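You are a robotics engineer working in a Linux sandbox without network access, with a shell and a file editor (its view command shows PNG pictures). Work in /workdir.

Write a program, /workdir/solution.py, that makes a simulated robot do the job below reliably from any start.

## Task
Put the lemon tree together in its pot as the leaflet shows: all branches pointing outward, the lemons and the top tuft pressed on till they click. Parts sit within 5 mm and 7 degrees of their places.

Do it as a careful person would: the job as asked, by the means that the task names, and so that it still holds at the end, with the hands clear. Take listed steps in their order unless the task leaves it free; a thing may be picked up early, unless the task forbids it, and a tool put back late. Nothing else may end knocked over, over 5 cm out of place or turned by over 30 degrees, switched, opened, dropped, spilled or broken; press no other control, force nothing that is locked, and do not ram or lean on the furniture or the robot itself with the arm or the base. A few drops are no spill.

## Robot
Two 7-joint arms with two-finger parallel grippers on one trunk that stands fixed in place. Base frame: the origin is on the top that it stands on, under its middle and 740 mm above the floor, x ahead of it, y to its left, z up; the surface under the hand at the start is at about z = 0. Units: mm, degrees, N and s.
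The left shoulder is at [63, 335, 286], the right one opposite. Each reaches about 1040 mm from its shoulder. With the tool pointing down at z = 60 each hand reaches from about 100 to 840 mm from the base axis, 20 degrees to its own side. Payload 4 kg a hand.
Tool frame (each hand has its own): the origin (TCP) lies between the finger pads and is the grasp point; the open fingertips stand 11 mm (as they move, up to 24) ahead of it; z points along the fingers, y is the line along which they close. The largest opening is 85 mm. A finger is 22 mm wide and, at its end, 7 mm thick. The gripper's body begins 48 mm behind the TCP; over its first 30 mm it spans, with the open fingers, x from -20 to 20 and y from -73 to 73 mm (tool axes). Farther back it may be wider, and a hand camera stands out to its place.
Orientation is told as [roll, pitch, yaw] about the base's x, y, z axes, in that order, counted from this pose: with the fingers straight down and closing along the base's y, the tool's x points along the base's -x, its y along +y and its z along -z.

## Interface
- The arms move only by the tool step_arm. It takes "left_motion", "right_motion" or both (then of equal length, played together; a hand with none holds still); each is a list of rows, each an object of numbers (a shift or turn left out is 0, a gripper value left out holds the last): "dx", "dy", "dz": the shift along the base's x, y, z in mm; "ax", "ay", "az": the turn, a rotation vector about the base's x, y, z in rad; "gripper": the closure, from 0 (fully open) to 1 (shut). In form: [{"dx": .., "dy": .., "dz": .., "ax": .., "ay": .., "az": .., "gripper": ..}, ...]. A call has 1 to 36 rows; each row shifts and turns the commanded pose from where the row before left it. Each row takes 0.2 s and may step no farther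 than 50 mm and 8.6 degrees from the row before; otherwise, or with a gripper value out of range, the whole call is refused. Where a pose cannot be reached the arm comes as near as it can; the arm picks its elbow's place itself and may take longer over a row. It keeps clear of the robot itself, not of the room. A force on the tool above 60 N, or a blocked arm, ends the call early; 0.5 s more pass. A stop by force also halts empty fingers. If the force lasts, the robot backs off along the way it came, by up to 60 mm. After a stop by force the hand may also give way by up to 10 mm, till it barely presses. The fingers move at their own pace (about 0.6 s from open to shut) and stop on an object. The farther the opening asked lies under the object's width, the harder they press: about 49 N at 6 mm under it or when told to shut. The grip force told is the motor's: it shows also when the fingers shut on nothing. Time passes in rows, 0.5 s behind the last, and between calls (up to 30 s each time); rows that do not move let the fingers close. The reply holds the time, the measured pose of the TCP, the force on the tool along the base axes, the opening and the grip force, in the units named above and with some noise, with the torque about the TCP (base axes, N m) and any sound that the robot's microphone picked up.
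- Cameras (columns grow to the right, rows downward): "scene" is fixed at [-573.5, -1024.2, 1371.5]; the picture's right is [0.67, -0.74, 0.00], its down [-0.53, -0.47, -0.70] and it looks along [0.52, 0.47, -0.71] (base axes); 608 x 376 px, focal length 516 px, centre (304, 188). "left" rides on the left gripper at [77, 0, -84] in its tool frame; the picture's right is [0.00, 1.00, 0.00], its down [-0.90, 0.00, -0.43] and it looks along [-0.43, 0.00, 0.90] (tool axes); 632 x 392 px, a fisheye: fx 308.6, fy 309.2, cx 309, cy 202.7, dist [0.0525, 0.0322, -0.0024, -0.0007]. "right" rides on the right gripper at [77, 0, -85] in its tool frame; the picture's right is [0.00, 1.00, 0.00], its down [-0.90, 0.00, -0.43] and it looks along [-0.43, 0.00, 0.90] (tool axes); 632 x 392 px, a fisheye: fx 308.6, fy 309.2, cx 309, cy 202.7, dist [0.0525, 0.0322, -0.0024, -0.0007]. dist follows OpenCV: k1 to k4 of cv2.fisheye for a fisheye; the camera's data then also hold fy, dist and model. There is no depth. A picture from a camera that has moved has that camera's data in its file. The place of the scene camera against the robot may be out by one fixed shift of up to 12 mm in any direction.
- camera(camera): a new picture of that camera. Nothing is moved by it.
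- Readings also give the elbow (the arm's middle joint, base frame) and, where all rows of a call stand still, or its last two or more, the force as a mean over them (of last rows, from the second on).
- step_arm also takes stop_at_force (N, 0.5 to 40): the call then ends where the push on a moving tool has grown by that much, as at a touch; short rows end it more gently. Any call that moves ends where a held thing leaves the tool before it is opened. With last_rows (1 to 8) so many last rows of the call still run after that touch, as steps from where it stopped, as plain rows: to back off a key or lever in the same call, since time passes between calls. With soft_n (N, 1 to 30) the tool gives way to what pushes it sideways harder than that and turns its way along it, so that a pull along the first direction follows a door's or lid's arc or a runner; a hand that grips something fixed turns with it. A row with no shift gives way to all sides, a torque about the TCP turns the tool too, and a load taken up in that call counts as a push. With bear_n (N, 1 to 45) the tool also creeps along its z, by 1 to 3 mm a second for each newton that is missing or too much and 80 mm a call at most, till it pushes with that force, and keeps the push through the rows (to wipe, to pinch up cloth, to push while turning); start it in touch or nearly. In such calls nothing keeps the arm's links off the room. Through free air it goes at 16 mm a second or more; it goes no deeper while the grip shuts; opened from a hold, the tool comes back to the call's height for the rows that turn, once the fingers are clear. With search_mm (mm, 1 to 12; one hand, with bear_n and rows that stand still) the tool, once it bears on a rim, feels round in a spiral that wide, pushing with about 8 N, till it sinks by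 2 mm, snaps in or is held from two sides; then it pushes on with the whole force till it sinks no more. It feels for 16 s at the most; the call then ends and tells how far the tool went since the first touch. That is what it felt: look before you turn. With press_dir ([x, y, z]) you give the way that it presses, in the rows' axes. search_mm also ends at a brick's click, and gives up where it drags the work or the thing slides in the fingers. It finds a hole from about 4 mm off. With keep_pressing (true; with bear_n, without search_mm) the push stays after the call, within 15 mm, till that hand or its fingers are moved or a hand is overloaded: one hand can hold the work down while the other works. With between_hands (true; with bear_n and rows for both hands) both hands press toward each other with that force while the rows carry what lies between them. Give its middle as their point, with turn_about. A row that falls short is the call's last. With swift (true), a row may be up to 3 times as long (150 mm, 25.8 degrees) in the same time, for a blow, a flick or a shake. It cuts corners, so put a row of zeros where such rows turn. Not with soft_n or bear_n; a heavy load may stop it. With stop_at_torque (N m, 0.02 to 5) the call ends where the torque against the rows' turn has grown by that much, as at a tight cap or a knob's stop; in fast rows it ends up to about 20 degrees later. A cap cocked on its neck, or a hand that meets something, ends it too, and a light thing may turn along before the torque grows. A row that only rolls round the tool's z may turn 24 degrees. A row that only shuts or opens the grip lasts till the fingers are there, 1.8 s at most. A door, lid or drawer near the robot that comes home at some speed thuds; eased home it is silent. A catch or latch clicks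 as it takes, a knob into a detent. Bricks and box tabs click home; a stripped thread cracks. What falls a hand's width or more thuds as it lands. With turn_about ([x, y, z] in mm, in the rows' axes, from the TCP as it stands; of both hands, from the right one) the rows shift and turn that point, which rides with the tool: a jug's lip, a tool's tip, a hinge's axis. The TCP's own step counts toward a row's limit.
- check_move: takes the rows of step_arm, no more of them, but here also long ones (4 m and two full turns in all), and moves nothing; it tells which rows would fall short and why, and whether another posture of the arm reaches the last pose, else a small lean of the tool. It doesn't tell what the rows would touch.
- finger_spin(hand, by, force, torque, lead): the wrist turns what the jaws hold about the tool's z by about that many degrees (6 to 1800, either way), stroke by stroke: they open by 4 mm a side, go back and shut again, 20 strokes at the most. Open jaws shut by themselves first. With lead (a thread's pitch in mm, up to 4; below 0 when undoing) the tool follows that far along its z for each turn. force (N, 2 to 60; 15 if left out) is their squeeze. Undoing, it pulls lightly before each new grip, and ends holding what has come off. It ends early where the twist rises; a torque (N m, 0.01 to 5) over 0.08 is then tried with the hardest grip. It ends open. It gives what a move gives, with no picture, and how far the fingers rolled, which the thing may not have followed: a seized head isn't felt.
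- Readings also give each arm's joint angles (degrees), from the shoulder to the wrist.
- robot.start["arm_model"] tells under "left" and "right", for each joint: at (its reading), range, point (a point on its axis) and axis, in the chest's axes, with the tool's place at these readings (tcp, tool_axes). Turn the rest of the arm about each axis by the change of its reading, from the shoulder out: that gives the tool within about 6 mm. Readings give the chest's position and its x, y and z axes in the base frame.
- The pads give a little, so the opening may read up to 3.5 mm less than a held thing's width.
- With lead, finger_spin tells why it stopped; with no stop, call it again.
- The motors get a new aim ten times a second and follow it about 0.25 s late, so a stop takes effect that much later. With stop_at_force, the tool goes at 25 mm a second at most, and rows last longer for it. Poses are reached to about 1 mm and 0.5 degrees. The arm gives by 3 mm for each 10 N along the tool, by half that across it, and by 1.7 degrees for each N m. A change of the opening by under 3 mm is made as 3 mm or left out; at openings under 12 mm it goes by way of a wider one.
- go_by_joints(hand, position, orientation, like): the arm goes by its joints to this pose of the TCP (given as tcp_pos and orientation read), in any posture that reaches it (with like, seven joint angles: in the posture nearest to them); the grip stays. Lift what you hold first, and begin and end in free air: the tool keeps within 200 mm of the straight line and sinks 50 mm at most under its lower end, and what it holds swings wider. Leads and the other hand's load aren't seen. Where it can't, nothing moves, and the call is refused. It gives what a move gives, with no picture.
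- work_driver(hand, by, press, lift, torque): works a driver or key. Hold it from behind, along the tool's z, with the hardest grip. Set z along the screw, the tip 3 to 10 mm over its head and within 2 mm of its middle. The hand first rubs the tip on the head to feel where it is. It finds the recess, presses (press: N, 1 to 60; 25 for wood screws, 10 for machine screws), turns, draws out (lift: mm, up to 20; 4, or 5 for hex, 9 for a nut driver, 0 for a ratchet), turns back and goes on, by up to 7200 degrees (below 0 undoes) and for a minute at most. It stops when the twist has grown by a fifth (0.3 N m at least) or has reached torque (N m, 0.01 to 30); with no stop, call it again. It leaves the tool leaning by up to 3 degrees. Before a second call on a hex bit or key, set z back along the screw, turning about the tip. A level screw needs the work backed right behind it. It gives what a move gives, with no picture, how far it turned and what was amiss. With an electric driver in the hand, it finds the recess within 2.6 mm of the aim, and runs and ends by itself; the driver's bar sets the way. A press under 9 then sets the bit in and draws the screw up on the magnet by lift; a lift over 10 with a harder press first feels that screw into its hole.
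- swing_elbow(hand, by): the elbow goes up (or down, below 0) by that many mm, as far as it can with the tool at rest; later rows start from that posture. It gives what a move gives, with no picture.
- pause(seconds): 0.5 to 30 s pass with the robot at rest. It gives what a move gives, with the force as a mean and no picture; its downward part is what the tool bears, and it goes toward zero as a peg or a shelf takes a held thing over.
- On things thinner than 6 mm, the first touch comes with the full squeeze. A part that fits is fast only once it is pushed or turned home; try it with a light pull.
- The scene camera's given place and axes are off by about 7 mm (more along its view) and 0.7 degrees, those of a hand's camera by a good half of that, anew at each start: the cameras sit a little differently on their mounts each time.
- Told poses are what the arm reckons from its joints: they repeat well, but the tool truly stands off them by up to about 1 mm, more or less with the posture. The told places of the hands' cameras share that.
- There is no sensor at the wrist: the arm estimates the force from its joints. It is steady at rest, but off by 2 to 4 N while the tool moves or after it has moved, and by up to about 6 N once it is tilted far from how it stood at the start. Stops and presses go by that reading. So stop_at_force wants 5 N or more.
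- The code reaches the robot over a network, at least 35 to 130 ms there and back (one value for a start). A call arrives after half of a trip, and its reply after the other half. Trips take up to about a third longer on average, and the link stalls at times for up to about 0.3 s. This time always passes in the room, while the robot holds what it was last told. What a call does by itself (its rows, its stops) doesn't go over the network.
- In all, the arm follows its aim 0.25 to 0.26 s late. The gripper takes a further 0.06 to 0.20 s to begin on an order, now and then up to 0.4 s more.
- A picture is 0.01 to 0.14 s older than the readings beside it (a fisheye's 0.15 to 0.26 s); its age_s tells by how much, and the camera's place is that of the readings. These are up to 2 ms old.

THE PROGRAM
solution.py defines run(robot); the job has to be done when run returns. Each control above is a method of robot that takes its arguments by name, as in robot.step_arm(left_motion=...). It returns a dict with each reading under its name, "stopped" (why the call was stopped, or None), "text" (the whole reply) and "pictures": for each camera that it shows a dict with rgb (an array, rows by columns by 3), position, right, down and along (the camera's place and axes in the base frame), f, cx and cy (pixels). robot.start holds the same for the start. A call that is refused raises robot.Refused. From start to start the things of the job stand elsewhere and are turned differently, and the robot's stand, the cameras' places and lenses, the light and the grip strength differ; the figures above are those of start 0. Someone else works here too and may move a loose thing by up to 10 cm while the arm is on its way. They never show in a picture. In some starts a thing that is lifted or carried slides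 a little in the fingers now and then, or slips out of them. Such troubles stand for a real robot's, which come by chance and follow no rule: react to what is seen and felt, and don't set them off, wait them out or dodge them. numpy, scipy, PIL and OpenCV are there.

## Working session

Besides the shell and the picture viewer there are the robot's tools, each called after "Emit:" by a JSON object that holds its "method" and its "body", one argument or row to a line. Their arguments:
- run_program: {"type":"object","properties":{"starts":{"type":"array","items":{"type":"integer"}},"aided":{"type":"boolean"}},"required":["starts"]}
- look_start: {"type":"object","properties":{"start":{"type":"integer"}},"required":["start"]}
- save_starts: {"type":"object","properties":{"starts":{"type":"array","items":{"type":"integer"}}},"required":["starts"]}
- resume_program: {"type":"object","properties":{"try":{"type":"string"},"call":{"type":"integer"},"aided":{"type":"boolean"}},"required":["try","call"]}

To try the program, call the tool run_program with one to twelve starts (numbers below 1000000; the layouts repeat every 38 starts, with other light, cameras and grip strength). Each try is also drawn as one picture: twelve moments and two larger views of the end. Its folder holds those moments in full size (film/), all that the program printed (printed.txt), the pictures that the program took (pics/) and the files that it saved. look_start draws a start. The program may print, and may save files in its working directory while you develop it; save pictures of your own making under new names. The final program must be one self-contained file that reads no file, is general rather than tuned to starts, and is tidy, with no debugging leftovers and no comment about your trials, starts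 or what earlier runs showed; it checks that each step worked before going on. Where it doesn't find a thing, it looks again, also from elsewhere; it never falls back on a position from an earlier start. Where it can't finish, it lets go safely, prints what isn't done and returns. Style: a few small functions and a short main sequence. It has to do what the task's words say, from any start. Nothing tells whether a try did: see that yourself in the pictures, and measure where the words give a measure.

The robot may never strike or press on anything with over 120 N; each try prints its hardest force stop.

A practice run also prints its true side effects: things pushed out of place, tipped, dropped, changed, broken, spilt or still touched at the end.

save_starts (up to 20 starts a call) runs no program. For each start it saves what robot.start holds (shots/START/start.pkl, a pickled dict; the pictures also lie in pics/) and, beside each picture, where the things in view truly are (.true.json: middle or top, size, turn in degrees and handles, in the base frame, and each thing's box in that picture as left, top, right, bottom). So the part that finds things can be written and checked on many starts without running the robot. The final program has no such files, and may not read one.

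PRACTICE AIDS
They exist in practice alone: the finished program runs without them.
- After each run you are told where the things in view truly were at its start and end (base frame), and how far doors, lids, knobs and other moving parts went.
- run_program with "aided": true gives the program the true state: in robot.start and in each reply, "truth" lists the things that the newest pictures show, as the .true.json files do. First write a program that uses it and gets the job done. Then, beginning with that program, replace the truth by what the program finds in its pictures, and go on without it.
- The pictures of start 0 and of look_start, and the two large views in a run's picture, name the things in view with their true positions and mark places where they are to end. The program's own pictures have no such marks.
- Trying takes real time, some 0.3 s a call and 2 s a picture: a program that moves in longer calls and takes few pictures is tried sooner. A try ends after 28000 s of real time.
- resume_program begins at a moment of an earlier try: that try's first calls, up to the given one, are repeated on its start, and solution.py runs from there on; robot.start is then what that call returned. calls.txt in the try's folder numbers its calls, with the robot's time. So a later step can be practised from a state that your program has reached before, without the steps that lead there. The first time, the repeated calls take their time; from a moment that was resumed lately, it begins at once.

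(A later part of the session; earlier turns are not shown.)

```bash
cd /workdir && cat src/s35_body.py src/s40_cell.py
```

```text
from s30_parts import *


# ---------------------------------------------------------------- the robot's body, as balls (x, y, z, radius)

CAMERA = frame_from([-0.431, 0, 0.902], [-0.902, 0, -0.431], [77, 0, -84.5])


def chain_of_balls(a, b, radius, count, offsets=((0, 0, 0),)):
    centres = (np.linspace(a, b, count)[:, None] + np.array(offsets)).reshape(-1, 3)
    return np.c_[centres, np.full(len(centres), radius)]


def knuckle_angle(width):
    return np.arccos((width / 2 - 4.9) / 57.15)


def finger_tip(width):
    """How far the fingertips stand ahead of the TCP at this opening."""
    return 57.15 * np.sin(knuckle_angle(width)) - 32


def finger_balls(width):
    tip, side, crank = finger_tip(width), width / 2, knuckle_angle(width) - np.radians(56)
    pivot = np.array([0, side + 7.8, tip - 45.3])
    elbow, lever = pivot + (0, 18, -5.5), (0, 30.6 + 31.8 * np.cos(crank), 31.8 * np.sin(crank) - 83.4)
    finger = np.concatenate([
        chain_of_balls((0, side + 3.5, tip - 3.2), (0, side + 3.5, tip - 34), 3.6, 7, np.outer([-7.7, -2.6, 2.6, 7.7], X)),
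        chain_of_balls((0, side + 7.5, tip - 11), (0, side + 7.5, tip - 38), 5.5, 5, np.outer([-4, 4], X)),
        chain_of_balls(pivot, elbow, 7.5, 3, np.outer([-7, 7], X)),
        chain_of_balls(elbow, lever, 8, 6, np.outer([-7, 7], X)),
        chain_of_balls(pivot, (0, 12.7, -77.4), 7, 7, np.outer([-13, 0, 13], X))])
    return np.r_[finger, finger * [1, -1, 1, 1]]


PALM = np.concatenate([
    chain_of_balls((0, -11, -64), (0, 11, -64), 16, 2), chain_of_balls((0, -42, -84), (0, 42, -84), 15, 5),
    np.c_[ring(26, 8) - 112 * Z, np.full(8, 14)], chain_of_balls((0, 0, -135), (0, 0, -195), 41, 3),
    chain_of_balls((-42, 0, -94), (-42, 0, -108), 21, 2), chain_of_balls((58, -28, -152), (58, 28, -152), 21, 3),
    chain_of_balls((45, 0, -118), (62, 0, -110), 9, 2), [[81, 0, -97, 21]]])
POLE = np.concatenate([chain_of_balls((-70, 0, 60), (0, 0, 50), 48, 3), chain_of_balls((15, 0, 110), (65, 0, 120), 35, 3),
                       chain_of_balls((0, 0, 140), (-184, 0, 741), 30, 18), chain_of_balls((-184, 0, 760), (-110, 0, 850), 60, 3)])


def hand_balls(width):
    return np.r_[finger_balls(width), PALM]


def carry(frame, balls):
    centres = apply(frame, balls[:, :3])
    return np.concatenate([centres, np.broadcast_to(balls[:, 3:], centres.shape[:-1] + (1,))], -1)


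def link_balls(arm, q):
    """Balls along the upper arm (6), the forearm (6) and the wrist (2)."""
    points, _, tool = arm.chain(q)
    shoulder, elbow, wrist = (points[..., i, None, :] for i in (1, 3, 5))
    centres = np.concatenate([shoulder + np.r_[0.2, np.linspace(0.42, 1, 5)][:, None] * (elbow - shoulder),
                              elbow + np.linspace(0.17, 1, 6)[:, None] * (wrist - elbow),
                              apply(tool, np.outer([-270, -230], Z))], -2)
    radii = np.broadcast_to(np.repeat([62.0, 54, 47], [6, 6, 2])[:, None], centres.shape[:-1] + (1,))
    return np.concatenate([centres, radii], -1), tool


def column_balls(arm):
    return chain_of_balls(arm.shoulder * [1, 1, 0.03], arm.shoulder, 53, 9)


def robot_balls(arms, states):
    """The whole robot, given each hand's joint angles and opening."""
    balls = [POLE]
    for hand, (q, width) in states.items():
        links, tool = link_balls(arms[hand], q)
        balls += [column_balls(arms[hand]), links, carry(tool, hand_balls(width))]
    return np.concatenate(balls)


def ball_gap(a, b):
    """The least gap between each set of balls in a and the balls b."""
    dist = (a[..., :3] ** 2).sum(-1)[..., None] - 2 * a[..., :3] @ np.swapaxes(b[..., :3], -1, -2)
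    dist = np.sqrt(np.maximum(dist + (b[..., :3] ** 2).sum(-1)[..., None, :], 0))
    return ((dist - b[..., None, :, 3]).min(-1) - a[..., 3]).min(-1)


class Space:
    """What a moving arm has to keep clear of: the table, the walls, things and the rest of the robot."""

    def __init__(self, points, balls, corner):
        fine = balls[:, 3] < 10
        self.tree, self.fingers = cKDTree(points, balanced_tree=False), cKDTree(balls[fine, :3])
        self.balls, self.coarse, self.corner = balls, balls[~fine], corner

    def gap(self, balls, limit=40):
        """The least gap around each set of balls, up to the limit."""
        if balls[..., 0].size > 20000:
            return np.concatenate([self.gap(half, limit) for half in np.array_split(balls, 2)])
        centres, radii = balls[..., :3], balls[..., 3]
        heights, from_walls = centres[..., 2], self.corner - centres[..., :2]
        free = np.minimum.reduce([heights + 1.5, from_walls.min(-1), np.maximum(heights - 300, (OWN_ROOM - from_walls).min(-1))])
        for group, bound in ((radii <= 16, 16), (radii > 16, 62)):
            for tree, room in ((self.tree, 0), (self.fingers, ROBOT_ROOM + 7)):
                near = tree.query(centres[group], distance_upper_bound=bound + limit + room)[0]
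                free[group] = np.minimum(free[group], near - room)
        return np.minimum((free - radii).min(-1), np.minimum(ball_gap(balls, self.coarse) - ROBOT_ROOM, limit))

    def link_gap(self, arm, q, limit=40):
        return self.gap(link_balls(arm, q)[0][..., 1:, :], limit)

    def arm_gap(self, arm, q, load, limit=40):
        """The least gap around an arm in these postures, with these balls riding on its tool."""
        links, tool = link_balls(arm, q)
        riding = carry(tool, load)
        around = self.gap(np.concatenate([links[..., 1:, :], riding], -2), limit)
        return np.minimum(around, ball_gap(riding, links[..., :6, :]))


ROBOT_ROOM = 12
# Farther from the walls than this, the arms keep high, over whatever may stand beside the table.
OWN_ROOM = (1120, 1750)


# ---------------------------------------------------------------- choosing postures and ways

SWIVELS = np.arange(-75, 76, 15)


def posture_costs(arm, tools, q_now=None, laziness=1):
    """The postures that about reach these tool poses, and what each costs (inf if it is of no use)."""
    q = arm.postures(tools, SWIVELS)
    degrees = np.degrees(np.nan_to_num(q))
    room = np.minimum(arm.margin(q), np.minimum(abs(degrees[..., 5]), degrees[..., 3] - 10))
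    cost = (np.tile(SWIVELS, 4) / 45) ** 2 + (np.maximum(0, 25 - room) / 8) ** 2 + 2.0 * (degrees[..., 1] < -25)
    cost += 1.5 * (degrees[..., 5] < 0)
    if q_now is not None:
        cost += laziness * abs(degrees - np.degrees(q_now)).max(-1) / 50 + 1.5 * (degrees[..., 5] * q_now[5] < 0)
    return q, np.where(room > 8, cost, np.inf)


def clear_posture(arm, space, tools, q_now=None, laziness=1):
    """Postures along a short row of tool poses that keep the links clear, and their cost; or None."""
    q, cost = (v[0] for v in posture_costs(arm, tools[:1], q_now, laziness))
    order = np.argsort(cost)[:min(10, np.isfinite(cost).sum())]
    if not len(order):
        return None
    rows, good = [q[order]], np.ones(len(order), bool)
    for tool in tools:
        row, miss = arm.polish(rows[-1], tool, 4)
        good &= (miss < 0.5) & (arm.margin(row) > 5) & (abs(row[:, 5]) > 0.1) & (row[:, 3] > 0.25)
        good &= space.link_gap(arm, row, 20) > 12
        rows.append(row)
    return (np.array(rows[1:])[:, np.argmax(good)], cost[order][np.argmax(good)]) if good.any() else None


def sweep(a, b, step=0.035):
    return np.linspace(a, b, int(abs(b - a).max() / step) + 2)


def route(arm, space, load, start, end, rng, direct=True):
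    """Postures from start to end with clear, straight ways between them, grown at random from both; None if none is found."""
    ends = np.array([start, end])
    end_gaps = space.arm_gap(arm, ends, load)

    def reach(a, b):
        """The last posture from a to b that leaves room, which may be less near the ends."""
        way = sweep(a, b)
        need = np.minimum(25, (end_gaps - 2 + 50 * abs(way[:, None] - ends).max(-1)).min(-1))
        for k in range(1, len(way), 6):
            tight = space.arm_gap(arm, way[k:k + 6], load, 26) < need[k:k + 6]
            if tight.any():
                return way[max(0, k + np.argmax(tight) - 2)]
        return b

    def extend(tree, target):
        way = tree[np.argmin(np.linalg.norm([way[-1] - target for way in tree], axis=1))]
        last = reach(way[-1], target)
        if last is target or abs(last - way[-1]).max() > 0.05:
            tree.append(way + [last])
            return last

    def shortened(way, whole=True):
        k = next(k for k in range(len(way) - 2 + whole, 0, -1) if k == 1 or reach(way[0], way[k]) is way[k])
        return way[:1] + (shortened(way[k:]) if way[k + 1:] else way[k:])

    if direct and reach(start, end) is end:
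        return [start, end]
    trees = [[start]], [[end]]
    for count in range(1500):
        own, far = sorted(trees, key=len)[::1 if count % 4 else -1]
        target = own[rng.integers(len(own))][-1] + rng.normal(size=7) * rng.uniform(0.1, 0.4)
        last = extend(own, target) if arm.margin(target) > 10 else None
        if last is not None and extend(far, last) is last:
            return shortened(trees[0][-1] + trees[1][-1][-2::-1], direct)
    return None


def legs(arm, a, b):
    """The way from a to b, cut into pieces on which the tool keeps near its straight line."""
    places = arm.chain(np.linspace(a, b, 15))[2][:, :3, 3]
    bow = np.linalg.norm(places - np.linspace(places[0], places[-1], 15), axis=1).max()
    if bow < 130 and places[:, 2].min() > places[[0, -1], 2].min() - 25:
        return [b]
    return legs(arm, a, (a + b) / 2) + legs(arm, (a + b) / 2, b)
from s35_body import *


# ---------------------------------------------------------------- the robot and what it knows

def squeeze(kind):
    """What the pads do to a part, in the tool frame: a sprig is soft and gives by a quarter."""
    return np.diag([1, 0.75 if kind == "sprig" else 1, 1, 1])


class Thing:
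    """A part or fixture. Its frame is in the base frame or, while it is held, in that hand's tool frame."""

    def __init__(self, kind, frame, pinned=False):
        self.kind, self.frame, self.shape = kind, frame, SHAPES[kind]
        self.hand, self.seat, self.pinned, self.clicked, self.lost = None, None, pinned, False, False
        self.lay, self.tries, self.takes = frame, 0, []

    def placed(self, tools):
        return tools[self.hand] @ self.frame if self.hand else self.frame

    def shown(self, tools):
        """Its frame in the base frame, with what a grip does to its form."""
        return tools[self.hand] @ squeeze(self.kind) @ self.frame if self.hand else self.frame

    def foot(self):
        """The frame of the end that goes into its seat, likewise."""
        frame = squeeze(self.kind) @ self.frame if self.hand else self.frame
        return frame_from(frame[:3, 2], frame[:3, 1], frame[:3, 3])

    def middle(self):
        return apply(self.frame, self.shape.points.mean(0))


def other(hand):
    return HANDS[hand == "left"]


class Cell:
    """The robot's readings, the things around it, and its moves."""

    def __init__(self, robot):
        self.robot, self.reading, self.rng = robot, robot.start, np.random.default_rng(1)
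        self.arms = {hand: Arm(robot.start["arm_model"][hand], robot.start["chest position"]) for hand in HANDS}
        self.mounts, self.whites, self.ahead = {hand: np.eye(4) for hand in HANDS}, {}, {hand: [] for hand in HANDS}
        self.things, self.tried, self.corner = [], [], np.array([720, 690.0])

    def call(self, control, **arguments):
        try:
            self.reading = getattr(self.robot, control)(**arguments)
        except self.robot.Refused as refusal:
            raise NoWay(f"{control} was refused: {refusal}") from None
        for hand in filter(self.held, HANDS):
            self.held(hand).clicked |= "snap" in str(self.reading.get("heard"))
            if self.width(hand) < 3:
                part = self.let_go(hand)
                part.lost = True
                raise Setback(f"the {part.kind} slipped out")
        return self.reading["stopped"]

    def let_go(self, hand):
        part = self.held(hand)
        part.frame, part.hand = part.placed(self.tools()), None
        return part

    def tool(self, hand):
        rot = Rotation.from_euler("xyz", self.reading[hand + "_orientation"], degrees=True).as_matrix()
        return pose(rot @ DOWN, self.reading[hand + "_tcp_pos"])

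    def tools(self):
        return {hand: self.tool(hand) for hand in HANDS}

    def joints(self, hand):
        return np.radians(self.reading[hand + "_joint angles"])

    def width(self, hand):
        return float(np.clip(self.reading[hand + "_grip_width"], 0, 85))

    def force(self, hand):
        return np.array(self.reading[hand + "_contact_force"])

    def all(self, kind):
        return [thing for thing in self.things if thing.kind == kind]

    def seated(self, *kinds):
        return [thing for thing in self.things if thing.kind in kinds and thing.seat]

    def loose(self, *kinds):
        return [thing for thing in self.things if thing.kind in kinds and not (thing.seat or thing.hand)]

    def held(self, hand):
        return next((thing for thing in self.things if thing.hand == hand), None)

    def free_hands(self):
        return [hand for hand in HANDS if not self.held(hand)]

    def load(self, hand):
        """The balls that ride on a tool: its hand and what that holds."""
        thing = self.held(hand)
        return np.concatenate([hand_balls(self.width(hand))] + ([carry(thing.frame, thing.shape.balls)] if thing else []))

    def body(self, hand, q=None):
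        links, tool = link_balls(self.arms[hand], self.joints(hand) if q is None else q)
        return np.concatenate([links, carry(tool, self.load(hand))], -2)

    def space(self, hand, without=(), alone=False, later=()):
        """What this hand's arm has to keep clear of: with the other arm as it is and will later be, or alone."""
        points = [apply(thing.frame, thing.shape.points) for thing in self.things if not thing.hand and thing not in without]
        balls = [POLE] + [column_balls(arm) for arm in self.arms.values()]
        balls += [] if alone else [self.body(other(hand), q) for q in (None, *later)]
        return Space(np.concatenate(points), np.concatenate(balls), self.corner)

    def snap(self, hand):
        self.call("pause", seconds=0.5)
        picture = self.robot.camera(camera=hand)["pictures"][hand]
        return Shot(picture, hand, self.tools(), robot_balls(self.arms, {h: (self.joints(h), self.width(h)) for h in HANDS}), self.mounts)

    def rows(self, hand, rows, **options):
        return self.call("step_arm", **{hand + "_motion": rows}, **options)

    def glide(self, hand, target, pace=30.0, **options):
        """Moves the tool straight to the target, at this many mm a row; tells why it stopped, if it did."""
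        step, twist = gap(self.tool(hand), target)
        count = int(np.clip(np.ceil(max(np.linalg.norm(step) / pace, np.degrees(np.linalg.norm(twist)) / 6)), 1, 36))
        row = dict(zip(("dx", "dy", "dz", "ax", "ay", "az"), (np.r_[step, twist] / count).tolist()))
        return self.rows(hand, [row] * count, **options)

    def settle(self, hand, target, pace, **options):
        """Glides to the target, and once more for what is left, as a stretched arm lags; tells why it stopped, if it did."""
        stop = self.glide(hand, target, pace, **options)
        if stop or sum(apart(self.tool(hand), target)) < 1.5:
            return stop
        self.call("pause", seconds=0.5)
        return self.glide(hand, target, 2, **options)

    def grip(self, hand, width):
        self.rows(hand, [{"gripper": float(np.clip(1 - width / 85, 0, 1))}])

    def travel(self, hand, postures):
        """Takes the arm to the first of these postures on a clear way; the other arm makes room for all of them."""
        if min(ball_gap(self.body(hand, q), self.body(other(hand))) for q in postures) > ROBOT_ROOM + 5:
            with contextlib.suppress(NoWay):
                return self.follow(hand, postures[0])
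        if self.held(other(hand)):
            raise NoWay(f"no clear way for the {hand} arm")
        self.park(other(hand), postures)
        self.follow(hand, postures[0])

    def follow(self, hand, goal):
        arm = self.arms[hand]
        for attempt in range(4):
            way = route(arm, self.space(hand), self.load(hand), self.joints(hand), goal, self.rng, attempt == 0)
            if way is None:
                break
            with contextlib.suppress(NoWay):
                for a, b in zip(way, way[1:]):
                    for q in legs(arm, a, b):
                        self.swing(hand, q)
                return
        raise NoWay(f"no clear way for the {hand} arm")

    def swing(self, hand, q, splits=2):
        """One move by the joints, made in halves if the arm refuses it."""
        tool = self.arms[hand].chain(q)[2]
        angles = Rotation.from_matrix(tool[:3, :3] @ DOWN).as_euler("xyz", degrees=True)
        try:
            stop = self.call("go_by_joints", hand=hand, position=tool[:3, 3].tolist(), orientation=angles.tolist(),
                             like=np.degrees(q).tolist())
        except NoWay:
            if not splits:
                raise
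            self.swing(hand, (self.joints(hand) + q) / 2, splits - 1)
            return self.swing(hand, q, splits - 1)
        if stop or apart(self.tool(hand), tool)[0] > 10:
            raise Setback(f"the {hand} arm did not arrive: {stop}")
        if abs(self.joints(hand) - q).max() > 0.5:
            raise NoWay(f"the {hand} arm took another posture")

    def park(self, hand, later=()):
        """Draws the arm back, high over its own side of the table and clear of the other's later postures."""
        arm, space, load = self.arms[hand], self.space(hand, later=later), self.load(hand)
        for x, y in ((280, 420), (60, 600), (-220, 420), (380, 200)):
            tools = shift([x, SIDES[hand] * y, 440]) @ turn(Z, np.arange(0, 360, 30)) @ pose(DOWN)
            q, cost = posture_costs(arm, tools, self.joints(hand))
            q = q.reshape(-1, 7)[np.argsort(cost, None)[:min(40, np.isfinite(cost).sum())]]
            for posture in q[space.arm_gap(arm, q, load) > 30][:1] if len(q) else ():
                with contextlib.suppress(NoWay):
                    return self.follow(hand, posture)
        raise NoWay(f"no room to park the {hand} arm")
```

```bash
cd /workdir && cat src/s45_colour.py src/s55_find.py src/s60_look.py
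```

```text
from s40_cell import *


# ---------------------------------------------------------------- colours

# Log odds, as quadratic forms in a pixel's hue and brightness beside the table's.
COLOUR_MODEL = [[0.3, 7.2, -1.3, -3.5, 3.2, -3.4, 1.1, 1.0, -3.0, -2.3],      # bark
                [1.1, -5.3, -0.5, -2.3, 2.4, -1.1, 0.8, 2.4, 0.5, -0.2],      # leaf
                [-0.9, -2.3, 1.5, 4.0, 1.1, -0.2, -1.0, 2.3, 0.6, -0.2],      # peel
                [0.0, 4.2, 4.6, 2.5, -9.9, 8.4, 4.1, -0.6, -0.8, 0.7],        # rack wood
                [-4.4, -2.3, 7.2, -2.6, -6.6, -5.8, -2.3, -0.2, -2.4, -3.1],  # moss
                [6.4, -2.4, -2.6, 1.6, -5.2, 1.1, -0.4, 2.6, 1.4, 2.9],       # white, grey and black
                [-1.7, 7.8, -4.8, 0.1, 9.3, -2.1, -4.5, -6.6, 3.3, 0.8],      # red floor boards
                [-0.8, -7.0, -4.1, 0.3, 5.7, 3.1, 2.2, -1.0, 0.3, 1.3]]       # teal paint


def table_white(shots):
    """The colour of the grey table in these pictures."""
    pixels = []
    for shot in shots:
        ground = shot.ground(CELL)
        middle = (abs(ground[..., :2] - (280, 20)) < (280, 400)).all(-1) & (shot.robot_depth > 5e3)
        pixels.append(shot.rgb[::CELL, ::CELL][middle])
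    pixels = np.concatenate(pixels).astype(float)
    tint = np.ptp(np.log(pixels + 4), axis=1)
    pixels = pixels[tint < np.median(tint) + 0.03]
    return np.median(pixels[pixels.sum(1) > np.median(pixels.sum(1))], 0)


def paint(shot, white):
    """Gives a picture a map for each colour, of how likely each pixel shows it, and a map of darkness."""
    red, green, blue = np.log(cv2.GaussianBlur(np.float32(shot.rgb), (0, 0), 0.7) / np.float32(white) + 0.04).transpose(2, 0, 1)
    light = (red + green + blue) / 3
    terms = itertools.combinations_with_replacement([light * 0 + 1, 4 * (red - green), 4 * np.minimum(green - blue, 1.5), light], 2)
    odds = np.tensordot(np.float32(COLOUR_MODEL), np.array([a * b for a, b in terms]), 1)
    odds = np.exp(odds - odds.max(0))
    maps = np.r_[odds[:DARK] / odds.sum(0), -1.2 * light[None]]
    # A lemon's shiny rim is as pale as wood.
    wide = np.ones((19, 19), np.uint8)
    maps[PEEL] += cv2.morphologyEx(maps[WOOD], cv2.MORPH_TOPHAT, wide) * cv2.dilate(maps[PEEL], wide)
    shot.maps = np.clip((maps + 0.6) * SHADES, 0, 255).astype(np.uint8)
    shot.cell_maps = np.array([cv2.blur(layer, (CELL, CELL))[::CELL, ::CELL] for layer in maps])
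from s45_colour import *


# ---------------------------------------------------------------- finding things

GRID = 5
KIT = {"thick trunk": 1, "branch": 4, "lemon": 4, "thin trunk": 1, "tuft": 1, "sprig": 4}


def views_of(shots, depths, points, layers):
    """Sums over the pictures of the layers' values at these points, and how many pictures show each."""
    sums = counts = 0
    for shot, depth in zip(shots, depths):
        pixels, dist = shot.project(points, shot.camera.astype(np.float32))
        seen = visible(shot, pixels, dist, depth, 0)
        sums, counts = sums + layers(shot)[(..., *cells_of(shot, pixels))] * seen, counts + seen
    return sums, counts


def find_leaflet(shots):
    """The leaflet, by its nine drawings; it always stands at the same place on the table, by the far wall."""
    places = np.stack(np.meshgrid(np.arange(-120.0, 71, 5), np.arange(-100, 700, 5), 0), -1)
    y, rise, aside, above = np.meshgrid((-135, 0, 135), (52, 140, 228), (0, -42, 42), (-10, 0, 10), indexing="ij")
    points = np.stack([568 + (rise + above) / 2, y + aside, (rise + above) * 0.866], -1) + places.reshape(-1, 1, 1, 1, 1, 3)
    sums, counts = views_of(shots, [shot.robot_depth for shot in shots], points, lambda shot: shot.cell_maps[DARK])
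    dark = sums.sum(-1) / np.maximum(counts.sum(-1), 1)
    paper = dark[..., 1:].max(-1)
    contrast = (np.clip(dark[..., 0] - paper, -0.1, 0.3) - np.clip(paper - 0.1, 0, 0.2)) * counts.any(-1).all(-1)
    scores = ndimage.uniform_filter(contrast.sum((1, 2)).reshape(places.shape[:2]), 3)
    return Thing("leaflet", shift(places.reshape(-1, 3)[np.argmax(scores)]))


def table_of(things):
    """The lowest and the highest corner of the room over the table in which things may lie."""
    return apply(next(thing for thing in things if thing.kind == "leaflet").frame, [[-70, -935, 0], [775, 345, 135]])


def open_view(shot, things):
    """How far each cell of a picture sees: to 0 where it shows a known part or looks past the table."""
    low, high = table_of(things)
    ground = shot.ground(CELL)[..., :2]
    parts = [thing for thing in things if thing.kind in KIT]
    taken = depth_map(shot, parts) < shot.robot_depth
    taken |= (ground[..., 0] < low[0]) | (ground[..., 1] < low[1]) | (ground[..., 1] > high[1])
    return np.where(taken, 0, depth_map(shot, [thing for thing in things if thing.kind not in KIT]))


class Evidence:
    """For the cells of a box, how far the pictures agree that each holds each colour."""

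    def __init__(self, shots, depths, low, high):
        self.low = np.asarray(low, float)
        axes = [np.arange(a, b + 1, GRID, dtype=np.float32) for a, b in zip(low, high)]
        self.grid = np.zeros((DARK, *map(len, axes)), np.float32)
        for k, z in enumerate(axes[2]):
            cells = np.stack(np.broadcast_arrays(axes[0][:, None], axes[1], z), -1)
            sums, counts = views_of(shots, depths, cells, lambda shot: shot.cell_maps[:DARK])
            self.grid[..., k] = sums / (counts + 0.8)

    def peaks(self, colour, count):
        grid = ndimage.gaussian_filter(self.grid[colour], 0.7)
        cells = np.argwhere((grid > 0.25) & (grid >= 0.93 * ndimage.maximum_filter(grid, 3)))
        places = self.low + GRID * cells[np.argsort(-grid[tuple(cells.T)])]
        return places[np.sort(thin_out(places, 9))[:count]]

    def score(self, shape, frames):
        points, colours, weights = shape.probes
        places = apply(frames.astype(np.float32), points)
        cells = np.clip(((places - self.low) / GRID + 0.5).astype(int), 0, np.array(self.grid.shape[1:]) - 1)
        sunk = np.maximum(0, -places[..., weights > 0, 2].min(-1))
        return self.grid[colours, cells[..., 0], cells[..., 1], cells[..., 2]] @ weights - 0.03 * sunk


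def level(shots, things, z):
    low, high = table_of(things)
    return Evidence(shots, [open_view(shot, things) for shot in shots], (*low[:2], z), (*high[:2], z))


def find_racks(shots, things, mount=play(0, 0)):
    """The two wooden racks, as the largest patches of wood at their height."""
    evidence, racks = level(shots, things, 30), []
    wood = (evidence.grid[[WOOD, PEEL], ..., 0].sum(0) > 0.45).astype(np.uint8)
    wood = cv2.morphologyEx(cv2.morphologyEx(wood, cv2.MORPH_OPEN, np.ones((5, 5))), cv2.MORPH_CLOSE, np.ones((7, 7)))
    patches = ndimage.label(wood)[0]
    for patch in np.argsort(-np.bincount(patches.ravel())[1:])[:2] + 1:
        centre, size, angle = cv2.minAreaRect(np.argwhere(patches == patch).astype(np.float32))
        racks.append(Thing("rack", shift(np.r_[evidence.low[:2] + GRID * np.array(centre), 0]) @ turn(Z, angle + 90 * (size[0] < size[1]))))
    fit(shots, dict.fromkeys(racks, play((10, 10, 0), (0, 0, 5))), things + racks, 10, mount=mount)
    return racks


def find_pot(shots, things):
    """The pot, as the largest patch of green at the height of its moss; its turn is that of the square socket."""
    evidence = level(shots, things, 74)
    moss = ndimage.gaussian_filter(evidence.grid[MOSS, ..., 0], 7)
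    place = np.r_[evidence.low[:2] + GRID * np.array(np.unravel_index(np.argmax(moss), moss.shape)), 0]
    turns = shift(place) @ turn(Z, np.arange(0, 90, 18))
    return best_fit(shots, Thing("pot", turns[0]), things, turns, play((8, 8, 0), (0, 0, 15)), 12)


def best_fit(shots, thing, things, frames, slack, reach, loyalty=0.0):
    """Fits a thing from each of these poses and leaves it at the one that agrees best, with a loyalty to the first one's turn."""
    tried = []
    for thing.frame in frames:
        head_start = loyalty * (apart(thing.frame, frames[0])[1] < 1)
        fit(shots, {thing: slack}, things, reach)
        tried.append((agreement(shots, thing, things)[0] + head_start, thing.frame))
    thing.frame = max(tried, key=lambda entry: entry[0])[1]
    return thing


def climb(evidence, shape, frames, pivot, scale, rng):
    """Shakes these poses, ever more gently, into better agreement with the evidence."""
    for size in 0.8 ** np.arange(9):
        changes = rng.normal(size=(len(frames), 24, 6)) * scale * size
        changes[:, 0] = 0
        middles = apply(frames, pivot)[:, None]
        tries = pose(spin(changes[..., 3:]), middles + changes[..., :3]) @ shift(-middles) @ frames[:, None]
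        frames = tries[np.arange(len(frames)), np.argmax(evidence.score(shape, tries), 1)]
    return frames


def distinct(kind, frames, pivot, mm, turned):
    """These poses without the ones that are close to an earlier one."""
    axes = [0, 2] if kind in ("branch", "sprig") else [] if kind == "lemon" else [2]
    keys = np.c_[apply(frames, pivot) / mm, frames[:, :3, axes].reshape(len(frames), -1) / turned]
    keep = np.ones(len(frames), bool)
    for i, key in enumerate(keys):
        if keep[i]:
            keep[i + 1:] &= abs(keys[i + 1:] - key).max(1) > 1
    return frames[keep]


def guesses(evidence, kind, pinned, rng):
    """Poses at which the evidence speaks for a part: standing on a rack's pin, or lying anyhow."""
    shape = SHAPES[kind]
    core = np.concatenate(shape.cores[min(shape.cores)])
    pivot = core[np.argmin(np.linalg.norm(core - core.mean(0), axis=1))]
    frames = [np.zeros((0, 4, 4))]
    for peak in evidence.peaks(min(shape.cores), 400):
        tries = (shift([*peak[:2], 30]) @ turn(Z, np.arange(0, 120, 15)) if pinned
                 else pose(Rotation.random(1000, rng).as_matrix(), peak) @ shift(-pivot))
        scores = evidence.score(shape, tries)
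        best = np.argsort(-scores)[:1 if pinned else 4]
        frames.append(tries[best[scores[best] > 0.12]])
    frames = np.concatenate(frames)
    if len(frames):
        frames = distinct(kind, frames[np.argsort(-evidence.score(shape, frames))], pivot, 12, 0.45)[:400]
        frames = climb(evidence, shape, frames, pivot, play((4, 4, 0), (0, 0, 9)) if pinned else play(4, 12), rng)
        scores = evidence.score(shape, frames)
        frames = distinct(kind, frames[np.argsort(-scores)], pivot, 14, 0.5)[:(scores > 0.2).sum()]
    return frames[:120]


def loose_play(thing):
    return play((5, 5, 0.2), (0.1, 0.1, 15)) if thing.pinned else play(5, 12)


class Offer:
    """A guess at a part, with the cells that it covers in each picture and how well they have its colours."""

    def __init__(self, part, shots, depths, fitted=False):
        self.part, self.fitted, self.prints = part, fitted, {}
        points = apply(part.frame, part.shape.points[::1 if fitted else 2])
        colours = part.shape.colours[::1 if fitted else 2]
        for shot, depth in zip(shots, depths):
            if shot.inside(shot.project(points[::40])[0]).any():
                pixels, dist = shot.project(points)
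                seen = visible(shot, pixels, dist, depth, 3) & (colours < DARK)
                cells = np.ravel_multi_index(cells_of(shot, pixels[seen]), depth.shape)
                likely = shot.cell_maps.reshape(-1, depth.size)[colours[seen], cells]
                order = np.argsort(-likely)
                cells, first = np.unique(cells[order], return_index=True)
                self.prints[shot] = cells, likely[order][first]

    def gain(self, free):
        return sum((likely - 0.4) @ free[shot][cells] for shot, (cells, likely) in self.prints.items())

    def area(self):
        return 1 + sum(len(cells) for cells, _ in self.prints.values())

    def promise(self, free):
        return self.gain(free) * (1.1 if self.part.pinned else 1) + (0 if self.fitted else 0.12 * self.area())


def find_parts(shots, things, kinds, rng, box=None):
    """Those of the wanted parts that the pictures show besides the known things; the best explanations come first."""
    depths = [open_view(shot, things) for shot in shots]
    evidence = Evidence(shots, depths, *(box or table_of(things)))
    offers = [Offer(Thing(kind, frame, pinned), shots, depths) for kind in dict.fromkeys(kinds)
              for pinned in {False, kind in ("lemon", "tuft")} for frame in guesses(evidence, kind, pinned, rng)]
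    free, found, kinds = {shot: np.ones(depths[0].size, bool) for shot in shots}, [], list(kinds)
    while offers:
        offer = max(offers, key=lambda entry: entry.promise(free))
        offers.remove(offer)
        if not offer.fitted:
            fit(list(offer.prints), {offer.part: loose_play(offer.part)}, things + found)
            offers.append(Offer(offer.part, shots, depths, True))
        elif offer.gain(free) > 0.1 * offer.area():
            found.append(offer.part)
            kinds.remove(offer.part.kind)
            for shot, (cells, _) in offer.prints.items():
                free[shot][cells] = False
        offers = [entry for entry in offers if entry.part.kind in kinds and entry.gain(free) > -0.03 * entry.area()]
    return found
from s55_find import *


# ---------------------------------------------------------------- going to look

def share_in_sight(space, eye, points):
    """The share of these points that nothing hides from the eye."""
    rays = unit(eye - points)[:, None]
    marks = points[:, None] + np.arange(9, np.linalg.norm(eye - points[0]), 3.0)[:, None] * rays
    hidden = (space.tree.query(marks, distance_upper_bound=2.2)[0] < 2.2).any(1)
    return 1 - (hidden | (ball_gap(np.concatenate([marks, 0 * marks[..., :1]], -1), space.balls) < 0)).mean()


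def share_in_frame(cameras, points):
    """For each camera pose, the share of the points that lie in the picture above the fingers."""
    local = apply(inv(cameras), points)
    across, down = np.degrees(np.arctan2(local[..., :2], local[..., 2:])).transpose(2, 0, 1)
    return ((abs(across) < 47) & (down > -30) & (down < np.where(abs(across) < 15, 25, 7))).mean(-1)


def viewpoint(cell, hand, points, distance, dislike, laziness):
    """A posture from which the hand's camera sees the points, and its cost. dislike rates the camera's bearings."""
    arm, target, count = cell.arms[hand], np.mean(points, 0), 4000
    bearings = unit(cell.rng.normal(size=(count, 3)))
    bearings[:, 2] = abs(bearings[:, 2])
    stretch = cell.rng.uniform(0, 1, count) ** 2
    places = target + (distance * (1 + 0.7 * stretch))[:, None] * bearings
    cameras = frame_from(-bearings, cell.rng.normal(size=(count, 3)), places) @ turn(X, -6)
    cost = dislike(bearings) + 2.5 * stretch + 6 * (1 - share_in_frame(cameras, points))
    tools, alone = cameras @ inv(CAMERA), not cell.held(other(hand))
    space, scene = cell.space(hand, alone=alone, later=cell.ahead[other(hand)]), cell.space(hand, alone=alone)
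    load, best = cell.load(hand) if cell.held(hand) else hand_balls(85), (None, np.inf)
    for batch in np.array_split(np.argsort(cost), 25)[:20]:
        if cost[batch[0]] + 1 >= best[1]:
            break
        total = cost[batch] + posture_costs(arm, tools[batch], cell.joints(hand), laziness)[1].min(1)
        batch, total = batch[total < best[1]], total[total < best[1]]
        clear = space.gap(carry(tools[batch], load), 20) > 18
        for bound, i in sorted(zip(total[clear], batch[clear])):
            if bound >= best[1]:
                break
            hidden = 8 * (1 - share_in_sight(scene, places[i], points))
            found = bound + hidden < best[1] and clear_posture(arm, space, tools[i, None], cell.joints(hand), laziness)
            if found and cost[i] + hidden + found[1] < best[1]:
                best = found[0][0], cost[i] + hidden + found[1]
    return best


def look(cell, hands, points, distance, dislike):
    """Takes a picture of the points with the hand that gets the better view or, if the way is barred, a nearer one."""
    for far, laziness in ((1, 1), (1.15, 3), (1.3, 10), (1.6, 1), (1.8, 5)):
        choices = [(*viewpoint(cell, hand, points, far * distance, dislike, laziness), hand) for hand in hands]
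        q, _, hand = min(choices, key=lambda choice: choice[1])
        if q is not None:
            with contextlib.suppress(NoWay):
                cell.travel(hand, [q])
                if not cell.held(hand) and cell.width(hand) < 80:
                    cell.grip(hand, 85)
                return take(cell, hand)
    raise NoWay("no place to look from")


def take(cell, hand):
    shot = cell.snap(hand)
    paint(shot, cell.whites[hand])
    return shot


def near_to(bearing, degrees):
    """A dislike that grows as bearings leave this one."""
    return lambda bearings: (np.degrees(np.arccos(np.clip(bearings @ unit(bearing), -1, 1))) / degrees) ** 2


def across_from(shots, target, rise=50):
    """A dislike of bearings near those of earlier pictures, and of those far from this many degrees of rise."""
    earlier = unit([shot.camera[:3, 3] - target for shot in shots]).reshape(-1, 3)
    return lambda bearings: (4 * ((bearings @ earlier.T) ** 4).max(1, initial=0)
                             + ((np.degrees(np.arcsin(bearings[:, 2])) - rise) / 18) ** 2)


def look_around(cell, points, distance, count, shots=(), hands=HANDS):
    """So many more pictures of the points, each from another side."""
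    shots = list(shots)
    for _ in range(count):
        shots.append(look(cell, hands, points, distance, across_from(shots, points.mean(0))))
    return shots


def overview(cell, leaflet, stray=0.0):
    """Pictures of the whole table from above, their bearings straying by so much."""
    shots = []
    for row, aside in enumerate((200, -40, -280, -520, -750)):
        y = leaflet.frame[1, 3] + aside
        for x, lean in ((560, -0.3), (350, 0), (130, 0.3))[::-1 if row % 2 else 1]:
            bearing = (lean, -y / 2500, 1) + stray * cell.rng.normal(size=3) * (1, 1, 0)
            with contextlib.suppress(NoWay):
                shots.append(look(cell, [HANDS[int(y < 0)]], np.array([[x + 150 * lean, y * 0.93, 150.0]]), 250, near_to(bearing, 10)))
    return shots


def survey(cell):
    """The first pictures of the table; the leaflet is found first, as it tells where the table stands."""
    cell.whites = cell.whites or {hand: table_white([cell.snap(hand)]) for hand in HANDS}
    shots = [look(cell, ["left"], np.array([[650, y - 170, 170.0], [650, y + 170, 170]]), 340, near_to((-1, -lean, 1), 10))
             for y, lean in ((230, 0), (430, 0.3))]
    leaflet = find_leaflet(shots)
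    cell.corner, cell.things[0].frame = apply(leaflet.frame, WALLS)[:2], shift(leaflet.frame[0, 3] * X)
    shots += overview(cell, leaflet)
    cell.whites = {hand: table_white([shot for shot in shots if shot.hand == hand]) for hand in HANDS}
    for shot in shots:
        paint(shot, cell.whites[shot.hand])
    return shots, leaflet


def calibrate(cell, shots):
    """Finds how the cameras really sit on the hands, from the things that stand at known heights."""
    fixed = [thing for thing in cell.things if thing.kind in ("pot", "rack") or thing.pinned]
    for reach in (6, 3):
        fit(shots, dict.fromkeys(fixed, play((4, 4, 0), (0, 0, 4))), cell.things, reach, mount=play((3, 3, 5), 0.3))


def unseen_kinds(cell):
    return [kind for kind, count in KIT.items() for _ in range(count - len(cell.all(kind)))]


def get_to_know(cell):
    """Finds the fixtures and the parts, and calibrates the cameras. Till then the arms keep over all that may lie about."""
    cell.things = [Thing("unseen", shift(-70 * X))]
    shots, leaflet = survey(cell)
    things = [leaflet] + find_racks(shots, [leaflet], play((4, 4, 7), 0.4))
    pot = find_pot(shots, things)
    things += [pot] + find_parts(shots, things + [pot], ["lemon"] * 4, cell.rng)
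    cell.things += things
    for hand in HANDS:
        shots += look_around(cell, apply(pot.frame @ POT_SOCKET, [[0, 0, 70.0]]), 150, 3, hands=[hand])
    cell.things = things
    calibrate(cell, shots)
    leaflet.frame = find_leaflet(shots[:8]).frame
    cell.corner = apply(leaflet.frame, WALLS)[:2]
    if min(agreement(some, pot, things)[0] for some in (shots[-6:-3], shots[-3:])) < 0.5:
        raise Setback("the pot is not where it was")
    for _ in range(2):
        if unseen_kinds(cell):
            cell.things += find_parts(shots, cell.things, unseen_kinds(cell), cell.rng)
```

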